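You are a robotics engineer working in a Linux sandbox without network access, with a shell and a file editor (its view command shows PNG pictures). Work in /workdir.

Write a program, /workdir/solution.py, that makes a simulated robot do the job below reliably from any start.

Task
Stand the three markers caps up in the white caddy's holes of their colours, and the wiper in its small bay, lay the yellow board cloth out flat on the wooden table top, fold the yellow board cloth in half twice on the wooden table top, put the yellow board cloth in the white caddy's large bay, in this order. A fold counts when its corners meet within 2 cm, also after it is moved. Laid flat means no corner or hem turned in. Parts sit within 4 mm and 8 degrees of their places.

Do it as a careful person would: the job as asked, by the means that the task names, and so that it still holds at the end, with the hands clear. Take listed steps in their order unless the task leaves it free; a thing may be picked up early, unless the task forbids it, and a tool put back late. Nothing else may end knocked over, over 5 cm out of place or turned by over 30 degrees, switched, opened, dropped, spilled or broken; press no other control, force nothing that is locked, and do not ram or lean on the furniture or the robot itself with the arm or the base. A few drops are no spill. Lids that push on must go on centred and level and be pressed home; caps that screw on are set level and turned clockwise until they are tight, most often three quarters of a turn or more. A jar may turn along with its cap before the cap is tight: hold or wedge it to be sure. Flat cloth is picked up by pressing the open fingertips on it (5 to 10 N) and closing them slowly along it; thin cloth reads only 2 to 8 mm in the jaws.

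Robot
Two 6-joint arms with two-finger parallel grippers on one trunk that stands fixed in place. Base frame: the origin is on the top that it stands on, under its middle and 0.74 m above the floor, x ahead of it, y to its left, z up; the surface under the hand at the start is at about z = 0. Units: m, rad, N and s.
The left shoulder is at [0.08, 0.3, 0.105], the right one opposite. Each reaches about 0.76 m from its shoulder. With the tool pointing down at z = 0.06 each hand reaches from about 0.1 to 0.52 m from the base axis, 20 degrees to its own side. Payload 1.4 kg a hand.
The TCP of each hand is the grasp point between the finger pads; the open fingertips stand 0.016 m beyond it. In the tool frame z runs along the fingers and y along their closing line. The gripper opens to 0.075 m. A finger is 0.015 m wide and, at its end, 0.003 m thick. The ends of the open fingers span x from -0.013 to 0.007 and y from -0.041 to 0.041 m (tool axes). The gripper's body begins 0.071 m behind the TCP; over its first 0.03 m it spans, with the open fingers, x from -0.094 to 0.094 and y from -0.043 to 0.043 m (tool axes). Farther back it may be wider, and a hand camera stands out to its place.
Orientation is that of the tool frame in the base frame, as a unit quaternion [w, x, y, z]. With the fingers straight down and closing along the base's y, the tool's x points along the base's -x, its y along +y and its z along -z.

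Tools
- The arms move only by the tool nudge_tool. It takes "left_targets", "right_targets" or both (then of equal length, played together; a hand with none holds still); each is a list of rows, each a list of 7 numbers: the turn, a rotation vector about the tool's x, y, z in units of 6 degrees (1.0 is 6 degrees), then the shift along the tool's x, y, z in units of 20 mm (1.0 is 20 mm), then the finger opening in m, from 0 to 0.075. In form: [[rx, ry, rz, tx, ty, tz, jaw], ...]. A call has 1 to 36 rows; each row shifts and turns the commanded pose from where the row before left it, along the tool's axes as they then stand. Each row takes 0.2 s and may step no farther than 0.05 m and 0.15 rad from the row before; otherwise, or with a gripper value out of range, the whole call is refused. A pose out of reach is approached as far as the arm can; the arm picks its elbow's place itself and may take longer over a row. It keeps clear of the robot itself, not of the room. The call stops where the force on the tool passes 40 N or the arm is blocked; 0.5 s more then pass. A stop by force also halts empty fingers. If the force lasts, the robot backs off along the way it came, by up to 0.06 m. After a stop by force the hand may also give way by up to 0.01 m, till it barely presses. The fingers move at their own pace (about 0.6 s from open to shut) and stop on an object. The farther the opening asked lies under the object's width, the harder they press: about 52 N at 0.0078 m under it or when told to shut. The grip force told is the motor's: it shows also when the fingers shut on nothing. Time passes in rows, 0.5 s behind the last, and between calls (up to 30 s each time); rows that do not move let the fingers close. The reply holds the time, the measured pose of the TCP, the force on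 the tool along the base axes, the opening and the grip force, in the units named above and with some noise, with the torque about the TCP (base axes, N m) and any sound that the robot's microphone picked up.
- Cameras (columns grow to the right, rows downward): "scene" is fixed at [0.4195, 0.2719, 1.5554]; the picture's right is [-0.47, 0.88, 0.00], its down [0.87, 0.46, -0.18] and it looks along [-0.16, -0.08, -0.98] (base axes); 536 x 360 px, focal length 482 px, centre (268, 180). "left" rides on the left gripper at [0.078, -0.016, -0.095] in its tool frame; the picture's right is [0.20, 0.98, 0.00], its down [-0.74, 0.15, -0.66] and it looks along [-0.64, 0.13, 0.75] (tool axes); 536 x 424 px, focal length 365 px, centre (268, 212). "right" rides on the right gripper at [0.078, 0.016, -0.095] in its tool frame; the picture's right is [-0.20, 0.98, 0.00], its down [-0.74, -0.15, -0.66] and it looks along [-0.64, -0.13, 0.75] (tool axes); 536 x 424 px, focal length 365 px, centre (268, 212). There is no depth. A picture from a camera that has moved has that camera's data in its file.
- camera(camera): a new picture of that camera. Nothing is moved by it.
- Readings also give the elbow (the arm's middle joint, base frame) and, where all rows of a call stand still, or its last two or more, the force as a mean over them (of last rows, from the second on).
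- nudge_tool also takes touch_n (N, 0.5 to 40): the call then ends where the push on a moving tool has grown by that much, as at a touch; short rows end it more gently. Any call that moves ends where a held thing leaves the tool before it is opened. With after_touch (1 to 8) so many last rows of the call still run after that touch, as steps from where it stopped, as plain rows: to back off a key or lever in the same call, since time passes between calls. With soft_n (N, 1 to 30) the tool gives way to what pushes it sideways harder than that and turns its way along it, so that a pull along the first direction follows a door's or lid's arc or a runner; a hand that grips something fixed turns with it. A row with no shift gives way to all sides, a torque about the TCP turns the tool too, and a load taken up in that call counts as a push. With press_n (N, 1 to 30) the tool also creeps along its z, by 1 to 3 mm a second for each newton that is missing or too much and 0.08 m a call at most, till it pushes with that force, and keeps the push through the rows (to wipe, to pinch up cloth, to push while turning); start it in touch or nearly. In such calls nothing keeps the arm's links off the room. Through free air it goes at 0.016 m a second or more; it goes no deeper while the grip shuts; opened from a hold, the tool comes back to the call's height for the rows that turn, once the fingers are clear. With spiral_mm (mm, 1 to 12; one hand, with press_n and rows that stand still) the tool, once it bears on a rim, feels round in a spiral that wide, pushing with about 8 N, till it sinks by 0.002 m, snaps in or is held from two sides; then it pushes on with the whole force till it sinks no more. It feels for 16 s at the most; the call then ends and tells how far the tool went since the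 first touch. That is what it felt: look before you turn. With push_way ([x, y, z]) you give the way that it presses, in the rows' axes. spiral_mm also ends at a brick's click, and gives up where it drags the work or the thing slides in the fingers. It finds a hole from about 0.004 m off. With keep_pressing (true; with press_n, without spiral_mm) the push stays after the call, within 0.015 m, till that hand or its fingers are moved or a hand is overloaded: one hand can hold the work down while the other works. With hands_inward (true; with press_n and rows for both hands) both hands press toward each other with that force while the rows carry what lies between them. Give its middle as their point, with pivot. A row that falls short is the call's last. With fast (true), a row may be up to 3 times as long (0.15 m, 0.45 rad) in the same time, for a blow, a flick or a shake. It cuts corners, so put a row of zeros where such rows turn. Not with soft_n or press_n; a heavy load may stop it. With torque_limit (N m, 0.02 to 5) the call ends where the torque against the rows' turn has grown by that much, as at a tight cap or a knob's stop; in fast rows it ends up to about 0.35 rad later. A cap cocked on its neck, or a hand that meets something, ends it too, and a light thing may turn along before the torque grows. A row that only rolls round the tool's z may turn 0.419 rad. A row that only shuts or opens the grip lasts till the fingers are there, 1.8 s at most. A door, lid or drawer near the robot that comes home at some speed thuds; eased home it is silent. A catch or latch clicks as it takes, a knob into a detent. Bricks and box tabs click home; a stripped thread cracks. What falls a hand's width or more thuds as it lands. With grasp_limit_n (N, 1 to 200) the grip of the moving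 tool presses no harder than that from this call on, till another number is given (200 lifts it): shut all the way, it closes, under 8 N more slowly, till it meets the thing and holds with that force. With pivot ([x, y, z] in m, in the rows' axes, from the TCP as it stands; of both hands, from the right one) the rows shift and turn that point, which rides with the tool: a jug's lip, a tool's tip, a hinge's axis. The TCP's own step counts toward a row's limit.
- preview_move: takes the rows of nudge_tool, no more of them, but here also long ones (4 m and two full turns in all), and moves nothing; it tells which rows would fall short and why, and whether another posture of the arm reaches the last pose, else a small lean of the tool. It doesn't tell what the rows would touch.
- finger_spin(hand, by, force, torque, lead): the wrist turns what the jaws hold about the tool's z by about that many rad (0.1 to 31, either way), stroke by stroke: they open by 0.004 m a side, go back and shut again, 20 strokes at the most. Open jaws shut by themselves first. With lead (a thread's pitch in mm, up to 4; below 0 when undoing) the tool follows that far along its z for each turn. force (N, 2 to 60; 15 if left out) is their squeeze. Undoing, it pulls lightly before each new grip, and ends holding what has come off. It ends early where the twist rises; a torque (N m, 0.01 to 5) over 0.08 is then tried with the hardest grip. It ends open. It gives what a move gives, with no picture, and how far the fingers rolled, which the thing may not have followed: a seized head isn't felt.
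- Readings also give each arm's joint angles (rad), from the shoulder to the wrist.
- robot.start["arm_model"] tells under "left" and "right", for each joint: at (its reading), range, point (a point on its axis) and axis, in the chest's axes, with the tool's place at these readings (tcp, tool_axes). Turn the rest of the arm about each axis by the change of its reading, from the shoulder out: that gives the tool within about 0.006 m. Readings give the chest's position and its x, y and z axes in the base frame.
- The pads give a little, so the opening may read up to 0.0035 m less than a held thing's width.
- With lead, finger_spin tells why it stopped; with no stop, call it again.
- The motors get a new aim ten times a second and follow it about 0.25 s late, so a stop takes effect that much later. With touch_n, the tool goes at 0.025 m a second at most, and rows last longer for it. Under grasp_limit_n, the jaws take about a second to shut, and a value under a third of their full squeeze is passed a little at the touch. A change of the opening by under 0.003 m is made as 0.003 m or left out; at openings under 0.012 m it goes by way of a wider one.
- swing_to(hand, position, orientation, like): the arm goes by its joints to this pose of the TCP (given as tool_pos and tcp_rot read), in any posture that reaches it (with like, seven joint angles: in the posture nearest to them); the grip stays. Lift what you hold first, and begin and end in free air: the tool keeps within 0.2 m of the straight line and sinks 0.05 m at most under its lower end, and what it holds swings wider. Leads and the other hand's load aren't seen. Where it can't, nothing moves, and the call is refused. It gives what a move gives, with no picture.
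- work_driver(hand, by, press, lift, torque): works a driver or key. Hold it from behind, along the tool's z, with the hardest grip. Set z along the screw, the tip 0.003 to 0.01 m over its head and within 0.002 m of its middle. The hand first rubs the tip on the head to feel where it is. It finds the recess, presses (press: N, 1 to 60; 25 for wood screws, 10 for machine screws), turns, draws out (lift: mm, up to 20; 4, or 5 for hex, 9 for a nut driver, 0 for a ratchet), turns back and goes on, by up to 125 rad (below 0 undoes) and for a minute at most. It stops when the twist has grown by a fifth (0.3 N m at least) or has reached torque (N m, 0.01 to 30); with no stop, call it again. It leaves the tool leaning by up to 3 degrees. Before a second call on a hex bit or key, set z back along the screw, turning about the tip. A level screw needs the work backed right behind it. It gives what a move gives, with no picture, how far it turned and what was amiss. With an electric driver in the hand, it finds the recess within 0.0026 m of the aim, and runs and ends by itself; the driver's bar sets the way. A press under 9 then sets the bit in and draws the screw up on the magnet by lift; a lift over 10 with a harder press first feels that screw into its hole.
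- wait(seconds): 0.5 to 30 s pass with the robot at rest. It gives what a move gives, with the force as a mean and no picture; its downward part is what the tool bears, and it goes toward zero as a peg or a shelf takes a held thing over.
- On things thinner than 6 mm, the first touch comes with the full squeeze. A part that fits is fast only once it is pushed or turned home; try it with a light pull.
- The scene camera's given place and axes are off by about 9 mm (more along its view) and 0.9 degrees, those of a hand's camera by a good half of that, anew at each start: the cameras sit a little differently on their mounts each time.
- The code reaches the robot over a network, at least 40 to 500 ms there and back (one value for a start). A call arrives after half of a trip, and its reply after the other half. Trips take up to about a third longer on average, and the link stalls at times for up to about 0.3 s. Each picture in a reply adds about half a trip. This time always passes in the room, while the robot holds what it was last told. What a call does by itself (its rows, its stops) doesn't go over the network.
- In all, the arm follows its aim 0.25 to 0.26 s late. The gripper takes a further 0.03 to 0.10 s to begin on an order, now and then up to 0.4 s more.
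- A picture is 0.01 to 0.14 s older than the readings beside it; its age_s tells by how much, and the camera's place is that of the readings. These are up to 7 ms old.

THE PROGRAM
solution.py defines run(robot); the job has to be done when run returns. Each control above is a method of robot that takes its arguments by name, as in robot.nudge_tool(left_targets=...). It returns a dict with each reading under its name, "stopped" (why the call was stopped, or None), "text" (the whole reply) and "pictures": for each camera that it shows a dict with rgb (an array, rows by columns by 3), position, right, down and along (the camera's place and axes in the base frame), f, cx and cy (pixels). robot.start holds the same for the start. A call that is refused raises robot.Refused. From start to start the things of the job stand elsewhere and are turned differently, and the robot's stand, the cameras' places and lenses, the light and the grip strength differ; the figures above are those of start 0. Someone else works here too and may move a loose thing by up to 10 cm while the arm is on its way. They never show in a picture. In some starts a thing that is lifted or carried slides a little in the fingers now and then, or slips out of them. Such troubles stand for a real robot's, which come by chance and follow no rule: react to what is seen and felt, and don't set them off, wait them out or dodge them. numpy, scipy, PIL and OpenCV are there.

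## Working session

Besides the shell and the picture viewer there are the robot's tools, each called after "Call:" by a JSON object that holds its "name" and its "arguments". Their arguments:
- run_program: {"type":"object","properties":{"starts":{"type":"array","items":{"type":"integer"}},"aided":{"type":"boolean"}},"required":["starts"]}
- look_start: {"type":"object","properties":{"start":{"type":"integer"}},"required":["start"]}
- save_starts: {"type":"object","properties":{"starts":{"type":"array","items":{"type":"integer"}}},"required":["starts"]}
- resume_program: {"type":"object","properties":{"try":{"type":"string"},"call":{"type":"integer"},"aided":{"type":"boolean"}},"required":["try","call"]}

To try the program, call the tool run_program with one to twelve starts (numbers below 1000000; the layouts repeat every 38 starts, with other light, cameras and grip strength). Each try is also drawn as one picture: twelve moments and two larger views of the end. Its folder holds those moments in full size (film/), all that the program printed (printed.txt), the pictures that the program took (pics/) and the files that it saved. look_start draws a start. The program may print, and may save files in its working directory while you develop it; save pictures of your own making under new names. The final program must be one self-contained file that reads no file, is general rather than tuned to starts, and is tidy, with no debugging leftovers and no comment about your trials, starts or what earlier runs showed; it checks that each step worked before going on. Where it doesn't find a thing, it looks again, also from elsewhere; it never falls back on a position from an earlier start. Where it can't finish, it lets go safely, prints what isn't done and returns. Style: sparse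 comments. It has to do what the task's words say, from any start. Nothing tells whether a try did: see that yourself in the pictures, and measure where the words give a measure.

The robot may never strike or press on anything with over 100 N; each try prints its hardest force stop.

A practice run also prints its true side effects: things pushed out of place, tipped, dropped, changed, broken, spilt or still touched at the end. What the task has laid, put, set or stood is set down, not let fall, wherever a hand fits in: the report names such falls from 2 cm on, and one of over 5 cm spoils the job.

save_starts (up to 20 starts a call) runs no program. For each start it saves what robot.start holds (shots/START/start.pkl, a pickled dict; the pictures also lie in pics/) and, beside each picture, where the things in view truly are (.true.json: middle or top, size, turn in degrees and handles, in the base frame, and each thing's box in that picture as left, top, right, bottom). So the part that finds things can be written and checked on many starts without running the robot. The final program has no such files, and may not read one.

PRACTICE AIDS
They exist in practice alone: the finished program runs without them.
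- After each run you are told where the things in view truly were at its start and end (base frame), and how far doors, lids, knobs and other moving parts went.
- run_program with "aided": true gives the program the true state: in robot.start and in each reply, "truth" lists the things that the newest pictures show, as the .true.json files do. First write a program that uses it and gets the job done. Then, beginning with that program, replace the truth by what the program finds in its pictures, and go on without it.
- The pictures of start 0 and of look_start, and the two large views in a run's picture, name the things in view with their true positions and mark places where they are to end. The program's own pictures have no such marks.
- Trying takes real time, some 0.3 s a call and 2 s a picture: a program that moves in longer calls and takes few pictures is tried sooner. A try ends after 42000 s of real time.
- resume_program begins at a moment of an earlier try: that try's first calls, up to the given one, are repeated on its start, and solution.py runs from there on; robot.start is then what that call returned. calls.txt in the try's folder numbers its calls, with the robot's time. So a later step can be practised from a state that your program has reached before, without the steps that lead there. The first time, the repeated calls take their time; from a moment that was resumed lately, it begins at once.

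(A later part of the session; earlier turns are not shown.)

```bash
cd /workdir; cat dev/src/h_outline.py dev/src/i_cloth.py dev/dbg.py dev/exp_c7.py dev/exp_c8.py
```

```text
CLOTH_SIDE = 0.295
TABLE = Plan((-0.05, 0.6), (-0.25, 0.85), 0.002)


class Corner:
    """A corner of the cloth's outline: its tip, the ways that its two edges run from there, and their angle."""

    def __init__(self, tip, first, second):
        self.tip, self.edges = tip, (first, second)
        self.inward = unit(first + second)
        self.angle = float(np.arccos(np.clip(first @ second, -1, 1)))


class Outline:
    """The cloth's outline on the table, pieced together from views; the nearer camera counts for more."""

    def __init__(self, views, z=0.002):
        total, weights = 0, 1e-9
        for view in views:
            eye = view.camera.position
            weight = (TABLE.draw(view, view.clear, z) > 0.99) / ((TABLE.x - eye[0]) ** 2 + (TABLE.y - eye[1]) ** 2 + eye[2] ** 2) ** 4
            total, weights = total + weight * TABLE.draw(view, view.likeness("yellow"), z), weights + weight
        self.known = np.float32(weights > 1e-8)
        mask = cv2.morphologyEx(np.uint8(total / weights > 0.5), cv2.MORPH_OPEN, np.ones((2, 2), np.uint8))
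        contours = cv2.findContours(cv2.morphologyEx(mask, cv2.MORPH_CLOSE, np.ones((7, 7), np.uint8)),
                                    cv2.RETR_EXTERNAL, cv2.CHAIN_APPROX_NONE)[0]
        self.area, self.points, self.seen = 0.0, np.zeros((0, 3)), np.zeros(0, bool)
        if contours:
            self.trace(max(contours, key=cv2.contourArea)[:, 0], z)

    def trace(self, cells, z):
        self.area = cv2.contourArea(cells) * TABLE.step ** 2
        cells = ndimage.gaussian_filter1d(cells.astype(float), 1.0, axis=0, mode="wrap")
        closed = np.r_[cells, cells[:1]]
        lengths = np.r_[0, np.cumsum(np.linalg.norm(np.diff(closed, axis=0), axis=1))]
        cells = np.stack([np.interp(np.arange(0, lengths[-1], 1.0), lengths, column) for column in closed.T], 1)
        self.points = np.c_[TABLE.to_table(cells), np.full(len(cells), z)]
        self.seen = sample(cv2.erode(self.known, np.ones((7, 7), np.uint8)), cells) > 0.99

    def corner(self, index, reach=0.04):
        steps = np.arange(3, int(reach / TABLE.step))
        edges = []
        for sign in (-1, 1):
            points = self.points[(index + sign * steps) % len(self.points)]
            way = np.linalg.svd(points - points.mean(0), full_matrices=False)[2][0]
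            edges.append(way * np.sign(way @ (points[-1] - points[0])))
        return Corner(self.points[index], *edges)

    def tip(self, way):
        """The corner that reaches farthest this way, or None if that is not in sight."""
        if self.area < 0.001:
            return None
        index = int(np.argmax(self.points @ way))
        return self.corner(index) if self.seen[np.arange(index - 8, index + 9) % len(self.seen)].all() else None


FINGER_END = np.array([0.003, 0, TIP])
SCOOP_TILT, SCOOP_GAP = rad(2), 0.008


def tips_of(arm):
    return apply(arm.pose, FINGER_END)


def yaw_of(arm):
    """The yaw that the hand would have if it were set upright the shortest way."""
    axes = arm.pose[:3, :3]
    tilt = np.cross(axes[:, 2], -UP)
    return bearing(-rot(unit(tilt) * np.arccos(np.clip(-axes[2, 2], -1, 1))) @ axes[:, 0])


def with_tips_at(point, axes):
    return frame(point - axes @ FINGER_END, axes)


class Hands:
    """Pinches and carries cloth."""

    def __init__(self, bench):
        self.bench, self.body = bench, bench.body

    def posture(self, arm, point, yaw, seed):
        """Joint readings with the fingertips at the point, leaning outward by as little as it takes."""
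        across = np.cross(unit(at_height(point, 0) - arm.base), UP)
        for lean in rad(np.arange(0, 91, 2.5)):
            joints = arm.solve(with_tips_at(point, rot(across * lean) @ pointing(point, yaw)[:3, :3]), seed, 0.06)
            if joints is not None:
                return joints
        raise Failed(f"the {arm.side} hand cannot reach {np.round(point, 2)}")

    def carry(self, routes, speed=0.15, **options):
        """Moves the fingertips in straight lines through each arm's list of (point, yaw)."""
        stops = {arm: np.array([[*point, yaw] for point, yaw in [(tips_of(arm), yaw_of(arm))] + route]) for arm, route in routes.items()}
        counts = np.max([np.linalg.norm(np.diff(rows[:, :3], axis=0), axis=1) for rows in stops.values()], 0) // 0.03 + 1
        joints = {}
        for arm, rows in stops.items():
            out = np.array([bearing(row[:3] - arm.base) for row in rows])
            rows[:, 3] = out + wrap(rows[:, 3] - out)
            joints[arm] = [arm.joints]
            for a, b, count in zip(rows, rows[1:], counts):
                for row in np.linspace(a, b, int(count) + 1)[1:]:
                    joints[arm].append(self.posture(arm, row[:3], row[3], joints[arm][-1]))
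        return self.body.follow({arm: route[1:] for arm, route in joints.items()}, speed, **options)

    def scoop_pose(self, arm, edge, inward, depth, yaw):
        """One fingertip on the bare table before the edge, the other one on the cloth, depth behind it."""
        middle = at_height(edge + inward * (depth - SCOOP_GAP) / 2, 0)
        across = bearing(inward) + np.pi / 2
        yaw = yaw + wrap(across - yaw, np.pi)
        for lean, tilt, turn in product(rad([0, 6, -6, 12, -12, 20, -20, 30, -30]), (1, 2.5), (0, np.pi)):
            pose = with_tips_at(middle, rot(np.cross(inward, UP) * SCOOP_TILT * tilt) @ pointing(middle, yaw + turn, lean)[:3, :3])
            if arm.solve(pose) is not None and arm.solve(shifted(pose, 0.01 * UP)) is not None:
                return pose
        raise Failed(f"the {arm.side} hand cannot reach the cloth's edge")

    def scoop(self, poses, depth, force=6):
        """Presses the open fingertips down, closes them slowly and lifts. Tells whether all hands hold cloth."""
        body = self.body
        for arm in poses:
            arm.jaw = depth + SCOOP_GAP
        body.travel({arm: arm.within_reach(shifted(pose, 0.035 * UP)) for arm, pose in poses.items()})
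        body.glide({arm: [shifted(pose, 0.01 * UP), shifted(pose, -0.003 * UP)] for arm, pose in poses.items()}, 0.07)
        body.grip({arm: arm.jaw for arm in poses}, 3, press_n=force)
        level = {}
        for arm, pose in poses.items():
            roll = np.arcsin(arm.pose[2, 1]) - np.arcsin(pose[2, 1])
            level[arm] = [arm.read_pose @ frame(FINGER_END, rot([roll, 0, 0])) @ frame(-FINGER_END, np.eye(3))] * 6
        body.play(level, [1, 0.75, 0.5, 0.25, 0, 0], press_n=force)
        self.lift(poses, 0.045)
        return all(arm.width > 0.0006 for arm in poses)

    def lift(self, arms, height):
        self.carry({arm: [(tips_of(arm) + height * UP, yaw_of(arm))] for arm in arms})

    def let_go(self, arms, jaw=0.03):
        self.body.grip({arm: jaw for arm in arms}, 2)
        self.lift(arms, 0.05)

    def viewpoint(self, arm, point):
        """A pose that has the point in the upper half of the picture, clear of the fingers."""
        out, near = bearing(point - arm.base), 0.215 - distance(point[:2], arm.base[:2])
        yaw = out - np.sign(arm.base[1]) * rad(75) * (near > 0)
        for lean in rad(np.arange(0, 60, 3)):
            pose = pointing(0.125 * UP, yaw, lean)
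            eye = pose @ arm.mount
            ray = eye[:3, :3] @ [0, -0.28, 1]
            pose = shifted(pose, at_height(point - eye[:3, 3] + ray * eye[2, 3] / ray[2], 0) + max(near, 0) * heading(out))
            if arm.solve(pose, margin=0.04) is not None:
                return pose
        raise Failed(f"the {arm.side} hand cannot look at {np.round(point, 2)}")

    def look_at(self, points):
        for arm in points:
            arm.jaw = JAW_OPEN
        self.body.travel({arm: self.viewpoint(arm, point) for arm, point in points.items()})
        return [self.bench.look(arm) for arm in points]

    def find_tip(self, arm, way, near):
        """The corner of the cloth that reaches farthest this way."""
        views = []
        for _ in range(4):
            views += self.look_at({arm: near})
            outline = Outline(views)
            if outline.area < 0.001:
                views.append(self.bench.look())
                outline = Outline(views)
            if outline.area > 0.001:
                corner = outline.tip(way)
                if corner is not None and distance(corner.tip[:2], near[:2]) < 0.09:
                    return corner
                near = outline.points[np.argmax(outline.points @ way)]
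        return None


import pickle, traceback, time
np.set_printoptions(linewidth=200, suppress=True, precision=4)
LOG = open('log.txt', 'w'); COUNT = dict(call=0, pic=0)
def log(*a): print(*a, file=LOG, flush=True)
_call = Body.call
def call(self, tool, **k):
    r = _call(self, tool, **k); COUNT['call'] += 1
    if tool == 'camera':
        COUNT['pic'] += 1; self.truth = r.get('truth'); log(COUNT['call'], 'camera', k['camera'])
    else:
        arms = [a for a in (self.left, self.right) if a.side + '_targets' in k]
        log(COUNT['call'], 't%.1f' % r['clock'], *[f"{a.side[0]}{len(k[a.side+'_targets'])} {(a.position*1000).round(1)} w{a.width*1000:.1f} f{a.force[2]:.0f} roll{np.degrees(a.pose[2,1]):.1f}" for a in arms], {n: v for n, v in k.items() if 'targets' not in n} or '', r['stopped'] or '', '|'.join(l for l in r['text'].splitlines() if 'sound' in l or 'short' in l))
    return r
Body.call = call
_look = Bench.look
VIEWS = []
def look(self, arm=None):
    v = _look(self, arm); v.n = COUNT['call']; v.fits = []
    VIEWS.append(dict(n=v.n, picture=v.picture, side=arm and arm.side, reply={k: x for k, x in self.body.reply.items() if k != 'pictures'}, camera=v.camera.pose, mount=arm and arm.mount, offsets=arm and arm.offsets, truth=self.body.truth, fits=v.fits, cast=self.casts['scene' if arm is None else arm.side]))
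    return v
Bench.look = look
QUIET = []
def quiet(f):
    def g(view, *a, **k):
        QUIET.append(1); r = f(view, *a, **k); QUIET.pop()
        if not QUIET: note(view, r)
        return r
    return g
def note(v, f):
    v.fits.append((f.model.__name__, f.camera.pose, f.pose, f.share))
    log('   fit', v.n, f.model.__name__, '%.2f' % f.share, f.count, (f.pose[:3, 3] * 1000).round(1), np.degrees(rotvec(f.pose[:3, :3])).round(1))
fit_caddy, held_marker = quiet(fit_caddy), quiet(held_marker)
_fit = Fit.__init__
def fit_init(self, sights, model, guess, spread, stages, pivot=None):
    _fit(self, sights, model, guess, spread, stages, pivot)
    v, c = sights[0]; self.model, self.camera = model, c
    if model is not ring_edges and hasattr(v, 'fits') and not QUIET:
        note(v, self)
Fit.__init__ = fit_init
_solve = Calibration.solve
def cal_solve(self):
    m = _solve(self); log('   cal', m.round(1), [np.degrees(a.offsets).round(1) for a in self.arms], (self.caddy[:3, 3] * 1000).round(1), len(self.tips)); return m
Calibration.solve = cal_solve
_miss = Body.miss
def miss(self, arm, goal):
    m = _miss(self, arm, goal); log('   miss %.1f dz %.1f' % (m * 1000, (arm.position[2] - goal[2, 3]) * 1000)); return m
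Body.miss = miss
def save_state(bench, name='state.pkl'):
    robot, views = bench.body.robot, bench.views
    bench.body.robot = None; bench.views = []
    pickle.dump(dict(call=COUNT['call'], casts=bench.casts, caddy=bench.caddy, colours=bench.hole_colours, posts=bench.body.posts, arms={a.side: vars(a) for a in (bench.left, bench.right)}), open(name, 'wb'))
    bench.body.robot, bench.views = robot, views
def guarded(f):
    def run(robot):
        try: f(robot)
        except Exception: print(traceback.format_exc()[-900:]); log(traceback.format_exc())
        pickle.dump(VIEWS, open('views.pkl', 'wb'))
    return run
def restore(robot, run, name='state.pkl'):
    S = pickle.load(open(f'/workdir/runs/{run}/{name}', 'rb')); now = robot.start
    first = pickle.load(open(f'/workdir/runs/{run}/start.pkl', 'rb')); pickle.dump(first, open('start.pkl', 'wb'))
    class Old: start = first
    bench = Bench(Old); bench.body.robot = robot
    for a in (bench.left, bench.right): vars(a).update(S['arms'][a.side])
    bench.casts, bench.caddy, bench.hole_colours, bench.body.posts = S['casts'], S['caddy'], S['colours'], S['posts']
    bench.body.call('wait', seconds=0.5); COUNT['call'] = S['call']; COUNT['call'] += 1
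    return bench
def restore3(robot):
    bench = restore(robot, '011_start3'); c = pickle.load(open('/workdir/dev/cal3.pkl', 'rb'))
    for a, (o, m) in zip((bench.left, bench.right), c): a.offsets, a.mount = o, m
    bench.caddy = c[2]; bench.body.posts = [at_height(p, 0.139) for p in apply(c[2], HOLES)]
    bench.casts['right'] = pickle.load(open('/workdir/runs/013_start3/views.pkl', 'rb'))[0]['cast']
    return bench
def T(bench, tag=''):
    t = [t for t in bench.body.truth or [] if 'cloth' in t['name']]
    log('  TRUTH', tag, t and [(np.array(t[0]['own_corners']) * 1000).astype(int).tolist(), t[0]['lies_open'], t[0]['top_z']])

def S(bench, tag=''):
    v = bench.look(); T(bench, tag); return v
def desc(c):
    return None if c is None else ((c.tip * 1000).astype(int)[:2], 'in', int(np.degrees(bearing(c.inward))), 'angle', int(np.degrees(c.angle)))
def again(robot, run, name='state.pkl'):
    return restore(robot, run, name)
P = lambda *a: np.array(a, float)
def go(bench):
    body = bench.body; L, R = bench.left, bench.right; H = Hands(bench)
    fake = 'Fake' in globals()
    near = {L: P(0.171, 0.273, 0), R: P(0.14, -0.01, 0)}; far = {L: P(0.459, 0.237, 0), R: P(0.419, -0.052, 0)}
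    way = unit(sum(far.values()) - sum(near.values())); side = np.cross(UP, way); yaw = bearing(way)
    sgn = {L: 1, R: -1}; D = 0.02; IN = 0.013
    yaws = {L: yaw - np.pi / 2, R: yaw + np.pi / 2}
    ok = H.scoop({a: H.scoop_pose(a, near[a] - sgn[a] * IN * side, way, D, yaws[a]) for a in (L, R)}, D); bench.look(L); bench.look(R); S(bench, 'scooped')
    if not ok and not fake: return
    def at(a, s, z): return at_height(near[a] + (far[a] - near[a]) * s - sgn[a] * IN * side, z), yaws[a]
    H.carry({a: [at(a, 0.25, 0.075), at(a, 0.5, 0.1), at(a, 0.72, 0.07)] for a in (L, R)}, 0.15); S(bench, 'mid')
    if not fake:
        for a in (L, R):
            c = Outline([bench.look(a)]).tip(unit(way + sgn[a] * side * 0.4)); log('target', desc(c))
            if c is not None and distance(c.tip, far[a]) < 0.04: far[a] = c.tip
    H.carry({a: [(at_height(far[a] - sgn[a] * IN * side - way * b, z), yaws[a]) for b, z in ((0.03, 0.025), (0.02, 0.012))] for a in (L, R)}, 0.1)
    bench.look(L); bench.look(R); S(bench, 'landed')
    H.let_go([L, R], 0.04); bench.look(L); bench.look(R)
    bench.park(L, R); S(bench, 'fold1')
    save_state(bench)
@guarded
def run(robot):
    go(restore(robot, '024_start3'))
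P = lambda *a: np.array(a, float)
def go(bench):
    body = bench.body; L, R = bench.left, bench.right; H = Hands(bench)
    fake = 'Fake' in globals()
    K0, K1 = P(0.415, -0.045, 0), P(0.449, 0.239, 0)
    way = unit(K1 - K0); side = np.cross(UP, way); yaw = bearing(way) - np.pi / 2; D = 0.024; IN = 0.058
    if not fake:
        c = Outline(H.look_at({L: K0 + 0.03 * side})).tip(unit(-way - 0.6 * side)); log(desc(c)); K0 = c.tip
    ok = H.scoop({L: H.scoop_pose(L, K0 + IN * side, way, D, yaw)}, D); bench.look(L); S(bench, 'scooped')
    if not ok and not fake: return
    at = lambda s, z: (at_height(K0 + (K1 - K0) * s + IN * side, z), yaw)
    H.carry({L: [at(0.25, 0.08), at(0.5, 0.105), at(0.72, 0.08)]}, 0.15); S(bench, 'mid')
    if not fake:
        c = Outline([bench.look(L)]).tip(unit(way - side * 0.4)); log('target', desc(c))
        if c is not None and distance(c.tip, K1) < 0.04: K1 = c.tip
    H.carry({L: [(at_height(K1 + IN * side - way * b, z), yaw) for b, z in ((0.025, 0.04), (0.016, 0.014))]}, 0.1)
    bench.look(L); S(bench, 'landed')
    H.let_go([L], 0.045); bench.look(L); S(bench, 'fold2')
    H.look_at({L: K1 + 0.04 * (side - way)})
    save_state(bench)
@guarded
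def run(robot):
    go(restore(robot, '025_start3'))
```

```bash
cd /workdir; cat dev/src/c_vision.py dev/src/d_things.py
```

```text
WOOD = np.array([0.17, 0.0, -0.31])
COLOURS = ("red", "green", "blue")
FINGERTIP = np.array([0.0055, 0.0016, 0.0165])
FINGER_FACES = (
    [(0.006, 0, 0.017), (0.006, 0.0035, 0.017), (0.006, 0.0075, -0.01), (0.005, 0.026, -0.047), (0.008, 0.027, -0.085),
     (0.008, 0, -0.085)],
    [(0.006, 0, 0.017), (-0.006, 0, 0.015), (-0.0215, 0, -0.002), (-0.043, 0, -0.038), (-0.045, 0, -0.07),
     (0.008, 0, -0.085)])


def sample(image, pixels, outside=0.0):
    flat = np.ascontiguousarray(pixels, np.float32).reshape(-1, pixels.shape[-2], 2)
    values = cv2.remap(image, flat, None, cv2.INTER_LINEAR, borderValue=(outside,) * 4)
    return values.reshape(pixels.shape[:-1] + image.shape[2:])


def finger_points(points, width, sign):
    return (np.array(points, float) + [0, width / 2, 0]) * [1, sign, 1]


class View:
    """A picture, the pose that it was taken from, and its colours relative to white."""

    def __init__(self, picture, arm=None, cast=None):
        self.picture, self.arm = picture, arm
        self.grey = cv2.GaussianBlur(picture["rgb"].astype(np.float32), (0, 0), 0.6)
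        self.log = np.log(self.grey + 4) - np.float32(0 if cast is None else cast)
        self.clear = np.ones(self.grey.shape[:2], np.float32)
        self.measured = given_pose(picture) if arm is None else None
        if arm is not None:
            self.joints, self.width = arm.joints, arm.width
            self.read_pose = given_pose(picture) @ inverse(arm.given_mount)
            self.mask_fingers()

    def mask_fingers(self):
        fingers = np.zeros(self.clear.shape, np.uint8)
        for sign in (-1, 1):
            for face in FINGER_FACES:
                outline = self.tool_camera.project(finger_points(face, self.width, sign))
                cv2.fillPoly(fingers, [np.round(outline).astype(np.int32)], 1)
        fingers[int(self.tool_camera.project([0.022, 0.0, -0.071])[1]):] = 1
        self.clear = np.float32(1 - cv2.dilate(fingers, np.ones((7, 7), np.uint8)))

    @property
    def tool_camera(self):
        return Camera(self.arm.mount, self.picture)

    @property
    def camera(self):
        if self.measured is not None:
            return Camera(self.measured, self.picture)
        return Camera(self.arm.correction(self.joints) @ self.read_pose @ self.arm.mount, self.picture)

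    def likeness(self, colour):
        """From 0 to 1 for each pixel; 0.5 is the colour's border."""
        a, b = self.log[..., 0] - self.log[..., 1], self.log[..., 2] - self.log[..., 1]
        margin = {
            "red": lambda: np.minimum(a + 0.7 * b, a - b) - 0.3,
            "green": lambda: -a - np.maximum(b, 0) * 1.5 - 0.22,
            "blue": lambda: b - np.maximum(a, 0) - 0.25,
            "orange": lambda: np.minimum(a - 0.37, -b - 0.25),
            "yellow": lambda: -b - 1.2 * np.maximum(np.abs(a - 0.14) - 0.08, 0) - 0.55,
            "wood": lambda: 0.17 - np.hypot(a - WOOD[0], b - WOOD[2]),
            "white": lambda: 0.16 - np.hypot(a, b),
        }[colour]()
        return np.float32(np.clip(0.5 + 2.5 * margin, 0, 1))

    def blobs(self, colour, z, smallest, largest):
        """Outlines, on the plane at height z, of the patches of a colour with an area in this range."""
        mask = np.uint8(self.likeness(colour) * self.clear > 0.5)
        mask = cv2.morphologyEx(mask, cv2.MORPH_CLOSE, np.ones((3, 3), np.uint8))
        camera, found = self.camera, []
        for contour in cv2.findContours(mask, cv2.RETR_EXTERNAL, cv2.CHAIN_APPROX_NONE)[0]:
            if len(contour) >= 6:
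                blob = Blob(contour[:, 0], camera, z)
                blob.cut = bool(sample(self.clear, blob.pixels[:, None] + [[2, 0], [-2, 0], [0, 2], [0, -2]]).min() < 0.5)
                if smallest < blob.area < largest:
                    found.append(blob)
        return found


def find_fingertip(brightness, expected):
    """The pixel of the dark finger's tip near the expected one, or None."""
    x, y = np.round(expected).astype(int)
    if y < 50 or not 50 < x < brightness.shape[1] - 50:
        return None
    window = cv2.resize(brightness[y - 50:y + 70, x - 50:x + 50], None, fx=4, fy=4)
    dark, light = np.percentile(window, 3), np.median(window[:60])
    labels = ndimage.label(window < 0.6 * dark + 0.4 * light)[0]
    if light < 1.6 * dark or not labels[-1].any():
        return None
    rows, columns = np.nonzero(labels == np.bincount(labels[-1])[1:].argmax() + 1)
    top = columns[rows < rows.min() + 12]
    if rows.min() < 8 or np.ptp(top) > 56 or np.ptp(columns[rows < rows.min() + 60]) > 110:
        return None
    return np.array([(top.mean() + 0.5) / 4 + x - 50.5, rows.min() / 4 + y - 50.5])


class Blob:
    def __init__(self, pixels, camera, z):
        self.pixels, self.cut = pixels, False
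        self.outline = camera.on_plane(pixels, z)
        moments = cv2.moments(np.float32(self.outline[:, :2] * 1000))
        total = max(moments["m00"], 1e-6)
        self.area = total * 1e-6
        self.centre = np.array([moments["m10"] / total / 1000, moments["m01"] / total / 1000, z])
        self.axis = 0.5 * np.arctan2(2 * moments["mu11"], moments["mu20"] - moments["mu02"])


class Plan:
    """A grid on the table, for top views."""

    def __init__(self, x_range, y_range, step):
        self.step, self.origin = step, np.array([x_range[0], y_range[0]])
        self.x, self.y = np.meshgrid(np.arange(*x_range, step), np.arange(*y_range, step))

    def draw(self, view, image, z=0.0, outside=0.0):
        return sample(image, view.camera.project(np.stack([self.x, self.y, np.full_like(self.x, z)], -1)), outside)

    def to_table(self, cells):
        return np.asarray(cells, float) * self.step + self.origin

    def to_cells(self, points):
        return (np.asarray(points, float)[..., :2] - self.origin) / self.step


def colour_cast(views):
    """What light and camera add to the log colours, taken from the table's wood."""
    plan = Plan((0.1, 0.45), (-0.1, 0.55), 0.005)
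    logs = np.concatenate([plan.draw(v, np.log(v.grey + 4))[plan.draw(v, v.clear) > 0.99] for v in views])
    chroma = logs - logs[:, 1:2]
    typical = np.median(chroma, 0)
    for _ in range(5):
        typical = np.median(chroma[np.linalg.norm(chroma - typical, axis=1) < 0.15], 0)
    return typical - WOOD


def match_edges(view, image, camera, points, tangents, reach):
    """For each model point in sight, the strongest edge within reach pixels along its normal."""
    pixels = camera.project(points)
    along = camera.project(points + 1e-3 * tangents) - pixels
    along /= np.linalg.norm(along, axis=1, keepdims=True) + 1e-9
    normals = along[:, ::-1] * [-1, 1]
    steps = np.arange(-reach - 1, reach + 1.01, 0.5)
    lines = pixels[:, None] + normals[:, None] * steps[None, :, None]
    profiles = sum(sample(image, lines + k * along[:, None]) for k in (-2, 0, 2)).reshape(*lines.shape[:2], -1) / 3
    slope = np.linalg.norm(profiles[:, 2:] - profiles[:, :-2], axis=2)
    left, middle, right = slope[:, :-2], slope[:, 1:-1], slope[:, 2:]
    steps = steps[2:-2]
    usable = sample(view.clear, lines) > 0.99
    score = middle * np.exp(-0.5 * (steps / reach) ** 2) * (middle >= left) * (middle > right)
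    score *= usable[:, :-4] & usable[:, 4:]
    best = np.arange(len(points)), score.argmax(1)
    offset = steps[best[1]] + 0.25 * (left - right)[best] / np.minimum((left - 2 * middle + right)[best], -1e-6)
    in_sight = usable[:, len(steps) // 2 + 2]
    good = in_sight & (score[best] > 0.035)
    return good, pixels + normals * offset[:, None], normals, int(in_sight.sum())


class Fit:
    """A thing's pose fitted to edges in pictures. spread is how far its six freedoms (turns, then shifts,
    in the axes of pivot) may be from the guess; model(eye) gives the edges that are seen from eye."""

    def __init__(self, sights, model, guess, spread, stages, pivot=None):
        pivot = guess if pivot is None else pivot
        spread, rest = np.array(spread, float), inverse(pivot) @ guess
        state = np.zeros(6)
        self.pose, self.share, self.count, self.covariance = guess, 0.0, 0, np.diag(spread ** 2)
        for colour, reach in stages:
            matches, total = [], 0
            for view, camera in sights:
                points, tangents = model(apply(inverse(self.pose), camera.position))
                image = view.log if colour is None else view.likeness(colour)
                good, pixels, normals, seen = match_edges(view, image, camera, apply(self.pose, points),
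                                                          tangents @ self.pose[:3, :3].T, reach)
                matches.append((camera, points[good], pixels[good], normals[good]))
                total += seen
            if sum(len(m[1]) for m in matches) < 10:
                self.share, self.count = 0.0, 0
                return

            def misses(x):
                pose = pivot @ twist(x * spread) @ rest
                return np.concatenate([((c.project(apply(pose, p)) - u) * n).sum(1) for c, p, u, n in matches])

            scale = reach / 4
            for _ in range(5):
                miss = misses(state)
                weight = 1 / (1 + (miss / scale) ** 2) / (2 * scale) ** 2
                jacobian = np.array([misses(state + 1e-3 * e) - miss for e in np.eye(6)]).T / 1e-3
                normal = jacobian.T * weight @ jacobian + np.eye(6)
                state = state - np.linalg.solve(normal, jacobian.T * weight @ miss + state)
            self.pose = pivot @ twist(state * spread) @ rest
            self.count = int((np.abs(misses(state)) < 0.9).sum())
            self.share = self.count / max(total, 1)
            self.covariance = np.linalg.inv(normal) * np.outer(spread, spread)


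def segments(pairs, spacing):
    points, tangents = [], []
    for a, b in np.array(pairs, float):
        count = max(2, int(distance(a, b) / spacing))
        points.append(a + (b - a) * (np.arange(count)[:, None] + 1) / (count + 1))
        tangents.append(np.tile(unit(b - a), (count, 1)))
    return np.concatenate(points), np.concatenate(tangents)


def arc(centre, radius, first, second, angles):
    cos, sin = np.cos(angles)[:, None], np.sin(angles)[:, None]
    return centre + radius * (cos * first + sin * second), cos * second - sin * first


def joined(parts):
    return tuple(np.concatenate(column) for column in zip(*parts))


# The caddy's frame: origin under its middle, x from the holes toward the large bay.
CADDY_HALF = np.array([0.1535, 0.097])
RIM_TOP, DECK_TOP, BLOCK_TOP, BAY_FLOOR = 0.0275, 0.0154, 0.05, 0.005
LARGE_BAY = np.array([0.0567, 0.0, BAY_FLOOR])
SMALL_BAY = np.array([-0.0737, 0.0, BAY_FLOOR])
HOLES = np.array([[-0.1314, y, BLOCK_TOP] for y in (-0.06, 0.0, 0.06)])
RING_RADII = (0.0178, 0.0114)
CADDY_SOLIDS = np.array([
    [(-0.0402, -0.097, 0), (0.1535, -0.0932, RIM_TOP)], [(-0.0402, 0.0932, 0), (0.1535, 0.097, RIM_TOP)],
    [(-0.0402, -0.097, 0), (-0.0364, 0.097, RIM_TOP)], [(0.1497, -0.097, 0), (0.1535, 0.097, RIM_TOP)],
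    [(-0.1535, -0.097, 0), (-0.1093, 0.097, BLOCK_TOP)], [(-0.1034, -0.097, 0), (-0.0963, 0.097, DECK_TOP)],
    [(-0.1034, -0.097, 0), (-0.0402, -0.0576, DECK_TOP)], [(-0.1034, 0.0576, 0), (-0.0402, 0.097, DECK_TOP)]])

# A marker's frame: origin at its foot, x toward its cap.
MARKER_LENGTH, MARKER_RADIUS, TOP_RADIUS = 0.134, 0.0092, 0.0066
BAND_FROM, BAND_TO, CAP_FROM, TAPER_FROM = 0.0315, 0.05, 0.088, 0.122
CAP_MIDDLE, BAND_MIDDLE = (CAP_FROM + MARKER_LENGTH) / 2, (BAND_FROM + BAND_TO) / 2

# The wiper's frame: origin under its middle, x along it.
WIPER_HALF = np.array([0.056, 0.021])
WIPER_TOP, FELT_TOP, WIPER_ROUNDING = 0.0286, 0.0046, 0.003

FREE = [0.08] * 3 + [0.03] * 3
ON_TABLE = [0.002, 0.002, 0.2, 0.02, 0.02, 0.001]


def rectangle(x0, x1, y, z):
    corners = [(x0, -y, z), (x1, -y, z), (x1, y, z), (x0, y, z)]
    return list(zip(corners, corners[1:] + corners[:1]))


def ring_edges(eye=None):
    angles = np.arange(20) * np.pi / 10
    return joined(arc(hole, radius, *np.eye(3)[:2], angles) for hole in HOLES for radius in RING_RADII)


def caddy_edges(eye):
    lines = (rectangle(-0.0402, 0.1535, 0.097, RIM_TOP) + rectangle(-0.0364, 0.1497, 0.0932, RIM_TOP)
             + rectangle(-0.1535, -0.1093, 0.097, BLOCK_TOP) + rectangle(-0.0963, -0.0511, 0.0576, DECK_TOP)
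             + [rectangle(-0.1034, -0.0402, 0.097, DECK_TOP)[k] for k in (0, 2, 3)])
    points, tangents = joined([segments(lines, 0.008), ring_edges()])
    crossings = (CADDY_SOLIDS[None] + [[3e-4], [-3e-4]] - points[:, None, None]) / (eye - points + 1e-9)[:, None, None]
    enter, leave = crossings.min(2).max(2), crossings.max(2).min(2)
    seen = ~((enter < leave) & (leave > 0) & (enter < 1)).any(1)
    return points[seen], tangents[seen]


def marker_axes(eye):
    facing = unit(eye * [0, 1, 1])
    return np.array([1.0, 0, 0]), facing, np.cross([1.0, 0, 0], facing)


def marker_edges(eye):
    axis, facing, side = marker_axes(eye)
    grazing = np.arccos(min(MARKER_RADIUS / np.linalg.norm(eye[1:]), 1.0))
    lines = []
    for sign in (-1, 1):
        out = MARKER_RADIUS * (np.cos(grazing) * facing + sign * np.sin(grazing) * side)
        lines.append((axis * 0.006 + out, axis * TAPER_FROM + out))
    near = np.linspace(-0.75, 0.75, 15) * grazing
    circles = [arc(axis * s, MARKER_RADIUS, facing, side, near) for s in (BAND_FROM, BAND_TO, CAP_FROM)]
    circles.append(arc(axis * 0.001, MARKER_RADIUS - 0.0007, facing, side, near))
    top = np.linspace(-1.2, 1.2, 15) + (np.pi if eye[0] > MARKER_LENGTH else 0)
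    return joined([segments(lines, 0.005), *circles, arc(axis * MARKER_LENGTH, TOP_RADIUS, facing, side, top)])


def marker_paint(eye):
    """Points on and beside a marker, +1 where it is coloured and -1 where it is not."""
    axis, facing, side = marker_axes(eye)
    along = np.arange(0.004, MARKER_LENGTH, 0.004)
    painted = np.where(((along > BAND_FROM) & (along < BAND_TO)) | (along > CAP_FROM), 1.0, -1.0)
    parts = [(np.outer(along, axis) + MARKER_RADIUS * (np.cos(a) * facing + np.sin(a) * side), painted) for a in (-0.7, 0, 0.7)]
    cap = np.outer(along[along > CAP_FROM], axis)
    parts += [(cap + sign * side * (MARKER_RADIUS + 0.002), -np.ones(len(cap))) for sign in (-1, 1)]
    beyond = np.pi if eye[0] > MARKER_LENGTH else 0
    for radius, gap, label in ((TOP_RADIUS - 0.002, -0.001, 1), (TOP_RADIUS + 0.002, 0.001, -1)):
        points = arc(axis * (MARKER_LENGTH + gap), radius, facing, side, np.linspace(-1, 1, 9) + beyond)[0]
        parts.append((points, np.full(9, label)))
    return joined(parts)


def wiper_edges(eye):
    """The outline of the wiper's orange shell, a box with rounded edges."""
    middle = np.array([0, 0, (WIPER_TOP + FELT_TOP) / 2])
    half = np.r_[WIPER_HALF, (WIPER_TOP - FELT_TOP) / 2] - WIPER_ROUNDING
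    lines = []
    for k, axis in enumerate(np.eye(3)):
        for first in np.eye(3)[(k + 1) % 3] * [[1], [-1]]:
            for second in np.eye(3)[(k + 2) % 3] * [[1], [-1]]:
                centre = middle + (first + second) * half
                if ((eye - centre) @ first > WIPER_ROUNDING) != ((eye - centre) @ second > WIPER_ROUNDING):
                    out = unit(np.cross(axis, eye - centre))
                    out *= WIPER_ROUNDING * np.sign(out @ (first + second))
                    lines.append((centre + out - axis * half, centre + out + axis * half))
    return segments(lines, 0.003)


def find_rings(view, colour):
    """The middles of the patches of a colour that have a hole and lie on white."""
    white, likeness, found = view.likeness("white"), view.likeness(colour), []
    for blob in view.blobs(colour, BLOCK_TOP, 1e-4, 6e-3):
        middle = view.camera.project(blob.centre)
        spokes = blob.pixels - middle
        around = middle + 1.1 * spokes + 1.5 * spokes / (np.linalg.norm(spokes, axis=1, keepdims=True) + 1e-9)
        hollow = sample(likeness, middle + 0.85 * spokes).mean() - sample(likeness, middle + 0.2 * spokes).mean()
        if not blob.cut and hollow > 0.1 and np.mean(sample(white, around) > 0.4) > 0.25:
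            found.append(blob.centre)
    return found


def rough_caddy(view):
    """The caddy's pose and the colours of its holes from its row of three rings, or None."""
    row, least = None, 0.03
    for trio in product(*([(colour, ring) for ring in find_rings(view, colour)] for colour in COLOURS)):
        for k in range(3):
            a, b, c = trio[k - 1][1], trio[k][1], trio[k - 2][1]
            misfit = 2 * distance((a + c) / 2, b) + 0.7 * abs(distance(a, c) - 0.12)
            if misfit < least:
                row, least = [trio[k - 1], trio[k], trio[k - 2]], misfit
    if row is None:
        return None
    white, options = view.likeness("white") * view.clear, []
    for rings in (row, row[::-1]):
        yaw = bearing(rings[2][1] - rings[0][1]) - np.pi / 2
        pose = flat_frame(*(rings[1][1] - HOLES[1, 0] * heading(yaw))[:2], yaw)
        inside = [(x, y, 0.01) for x in np.linspace(-0.09, 0.12, 12) for y in np.linspace(-0.07, 0.07, 8)]
        options.append((sample(white, view.camera.project(apply(pose, inside))).mean(), pose, [r[0] for r in rings]))
    return max(options, key=lambda option: option[0])[1:]


def caddy_at_rings(view, guess, colours):
    """The guess, moved onto those of its rings that are in sight."""
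    pairs = []
    for colour, hole in zip(colours, apply(guess, HOLES)):
        rings = sorted(find_rings(view, colour), key=lambda ring: distance(ring, hole))
        if rings and distance(rings[0], hole) < 0.13:
            pairs.append((hole, rings[0]))
    if not pairs:
        return guess
    holes, rings = np.transpose(pairs, (1, 0, 2))
    turn = bearing(rings[-1] - rings[0]) - bearing(holes[-1] - holes[0])
    return frame(at_height(rings.mean(0), 0), rot(turn * UP)) @ shifted(guess, -at_height(holes.mean(0), 0))


def fit_caddy(view, guess, search=False):
    """The caddy as this view sees it. With search, the guess is only good at the rings."""
    sights = [(view, view.camera)]
    if not search:
        return Fit(sights, caddy_edges, guess, FREE, [(None, r) for r in (8, 5, 3, 2)], view.camera.pose)
    pivot = guess @ frame(HOLES[1], np.eye(3))
    rings = Fit(sights, ring_edges, guess, FREE, [(None, r) for r in (8, 6, 4, 3, 2)], pivot).pose
    pivot = rings @ frame(HOLES[1], np.eye(3))
    starts = [pivot @ twist([0, tilt, 0, 0, 0, 0]) @ inverse(pivot) @ rings for tilt in rad([0, -1.5, 1.5, -3, 3])]
    return max((fit_caddy(view, start) for start in starts), key=lambda fit: fit.count)


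def rough_marker(view, colour, caddy=None):
    """A lying marker's pose from its cap and its band, or None."""
    blobs = [b for b in view.blobs(colour, MARKER_RADIUS, 8e-5, 3e-3) if caddy is None or not on_holes(caddy, b.centre)]
    white, camera = view.likeness("white"), view.camera
    best, least = None, 0.02
    for cap in blobs:
        for band in blobs:
            misfit = abs(distance(cap.centre, band.centre) - (CAP_MIDDLE - BAND_MIDDLE))
            if cap.area > 1.25 * band.area and cap.area > 3e-4 and not cap.cut and misfit < least:
                between = band.centre + np.outer([0.3, 0.4, 0.5], cap.centre - band.centre)
                if sample(white, camera.project(between)).mean() > 0.4:
                    best, least = (cap, band), misfit
    if best is None:
        return None
    yaw = bearing(best[0].centre - best[1].centre)
    foot = (best[0].centre + best[1].centre - heading(yaw) * (CAP_MIDDLE + BAND_MIDDLE)) / 2
    return flat_frame(foot[0], foot[1], yaw, MARKER_RADIUS)


def on_holes(caddy, point):
    x, y, _ = apply(inverse(caddy), point)
    return abs(x - HOLES[0, 0]) < 0.035 and abs(y) < 0.11


def fit_marker(sights, colour, guess, spread):
    stages = [(colour, 8), (colour, 5), (None, 4), (None, 2), (None, 2)]
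    return Fit(sights, marker_edges, guess, spread, stages, guess @ frame([0.09, 0, 0], np.eye(3)))


def held_marker(view, colour, guess):
    """The fit, in the tool's frame, of the marker between the jaws; it may have slid or turned there."""
    camera = view.tool_camera

    def fit(pose):
        return Fit([(view, camera)], marker_edges, pose, [1e-4, 0.04, 0.01, 0.004, 0.002, 0.003],
                   [(None, r) for r in (6, 4, 2, 2)], pose @ frame([0.1, 0, 0], np.eye(3)))

    fits = [fit(guess)]
    if fits[0].share < 0.8:
        likeness = (view.likeness(colour) - 0.4) * view.clear
        points, labels = marker_paint(apply(inverse(guess), camera.position))
        shifts = np.array([(x, 0, z) for x in np.arange(-0.024, 0.025, 0.002) for z in np.arange(-0.008, 0.009, 0.002)])
        for angle in rad(np.arange(-30, 31, 3)):
            turned = twist([0, angle, 0, 0, 0, 0]) @ guess
            scores = sample(likeness, camera.project(apply(turned, points) + shifts[:, None])) @ labels
            fits.append(fit(shifted(turned, shifts[scores.argmax()])))
    return max(fits, key=lambda fit: fit.share * min(fit.count, 35))


def rough_wiper(view):
    blobs = [b for b in view.blobs("orange", 0.022, 2e-3, 0.014) if not b.cut or b.area > 4.5e-3]
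    if not blobs:
        return None
    blob = max(blobs, key=lambda b: b.area)
    return flat_frame(*blob.centre[:2], blob.axis)


def fit_wiper(sights, guess, spread, reach=16):
    stages = [("orange", r) for r in (reach, 10, 6, 3)] + [(None, 2), (None, 2)]
    return Fit(sights, wiper_edges, guess, spread, stages)
```

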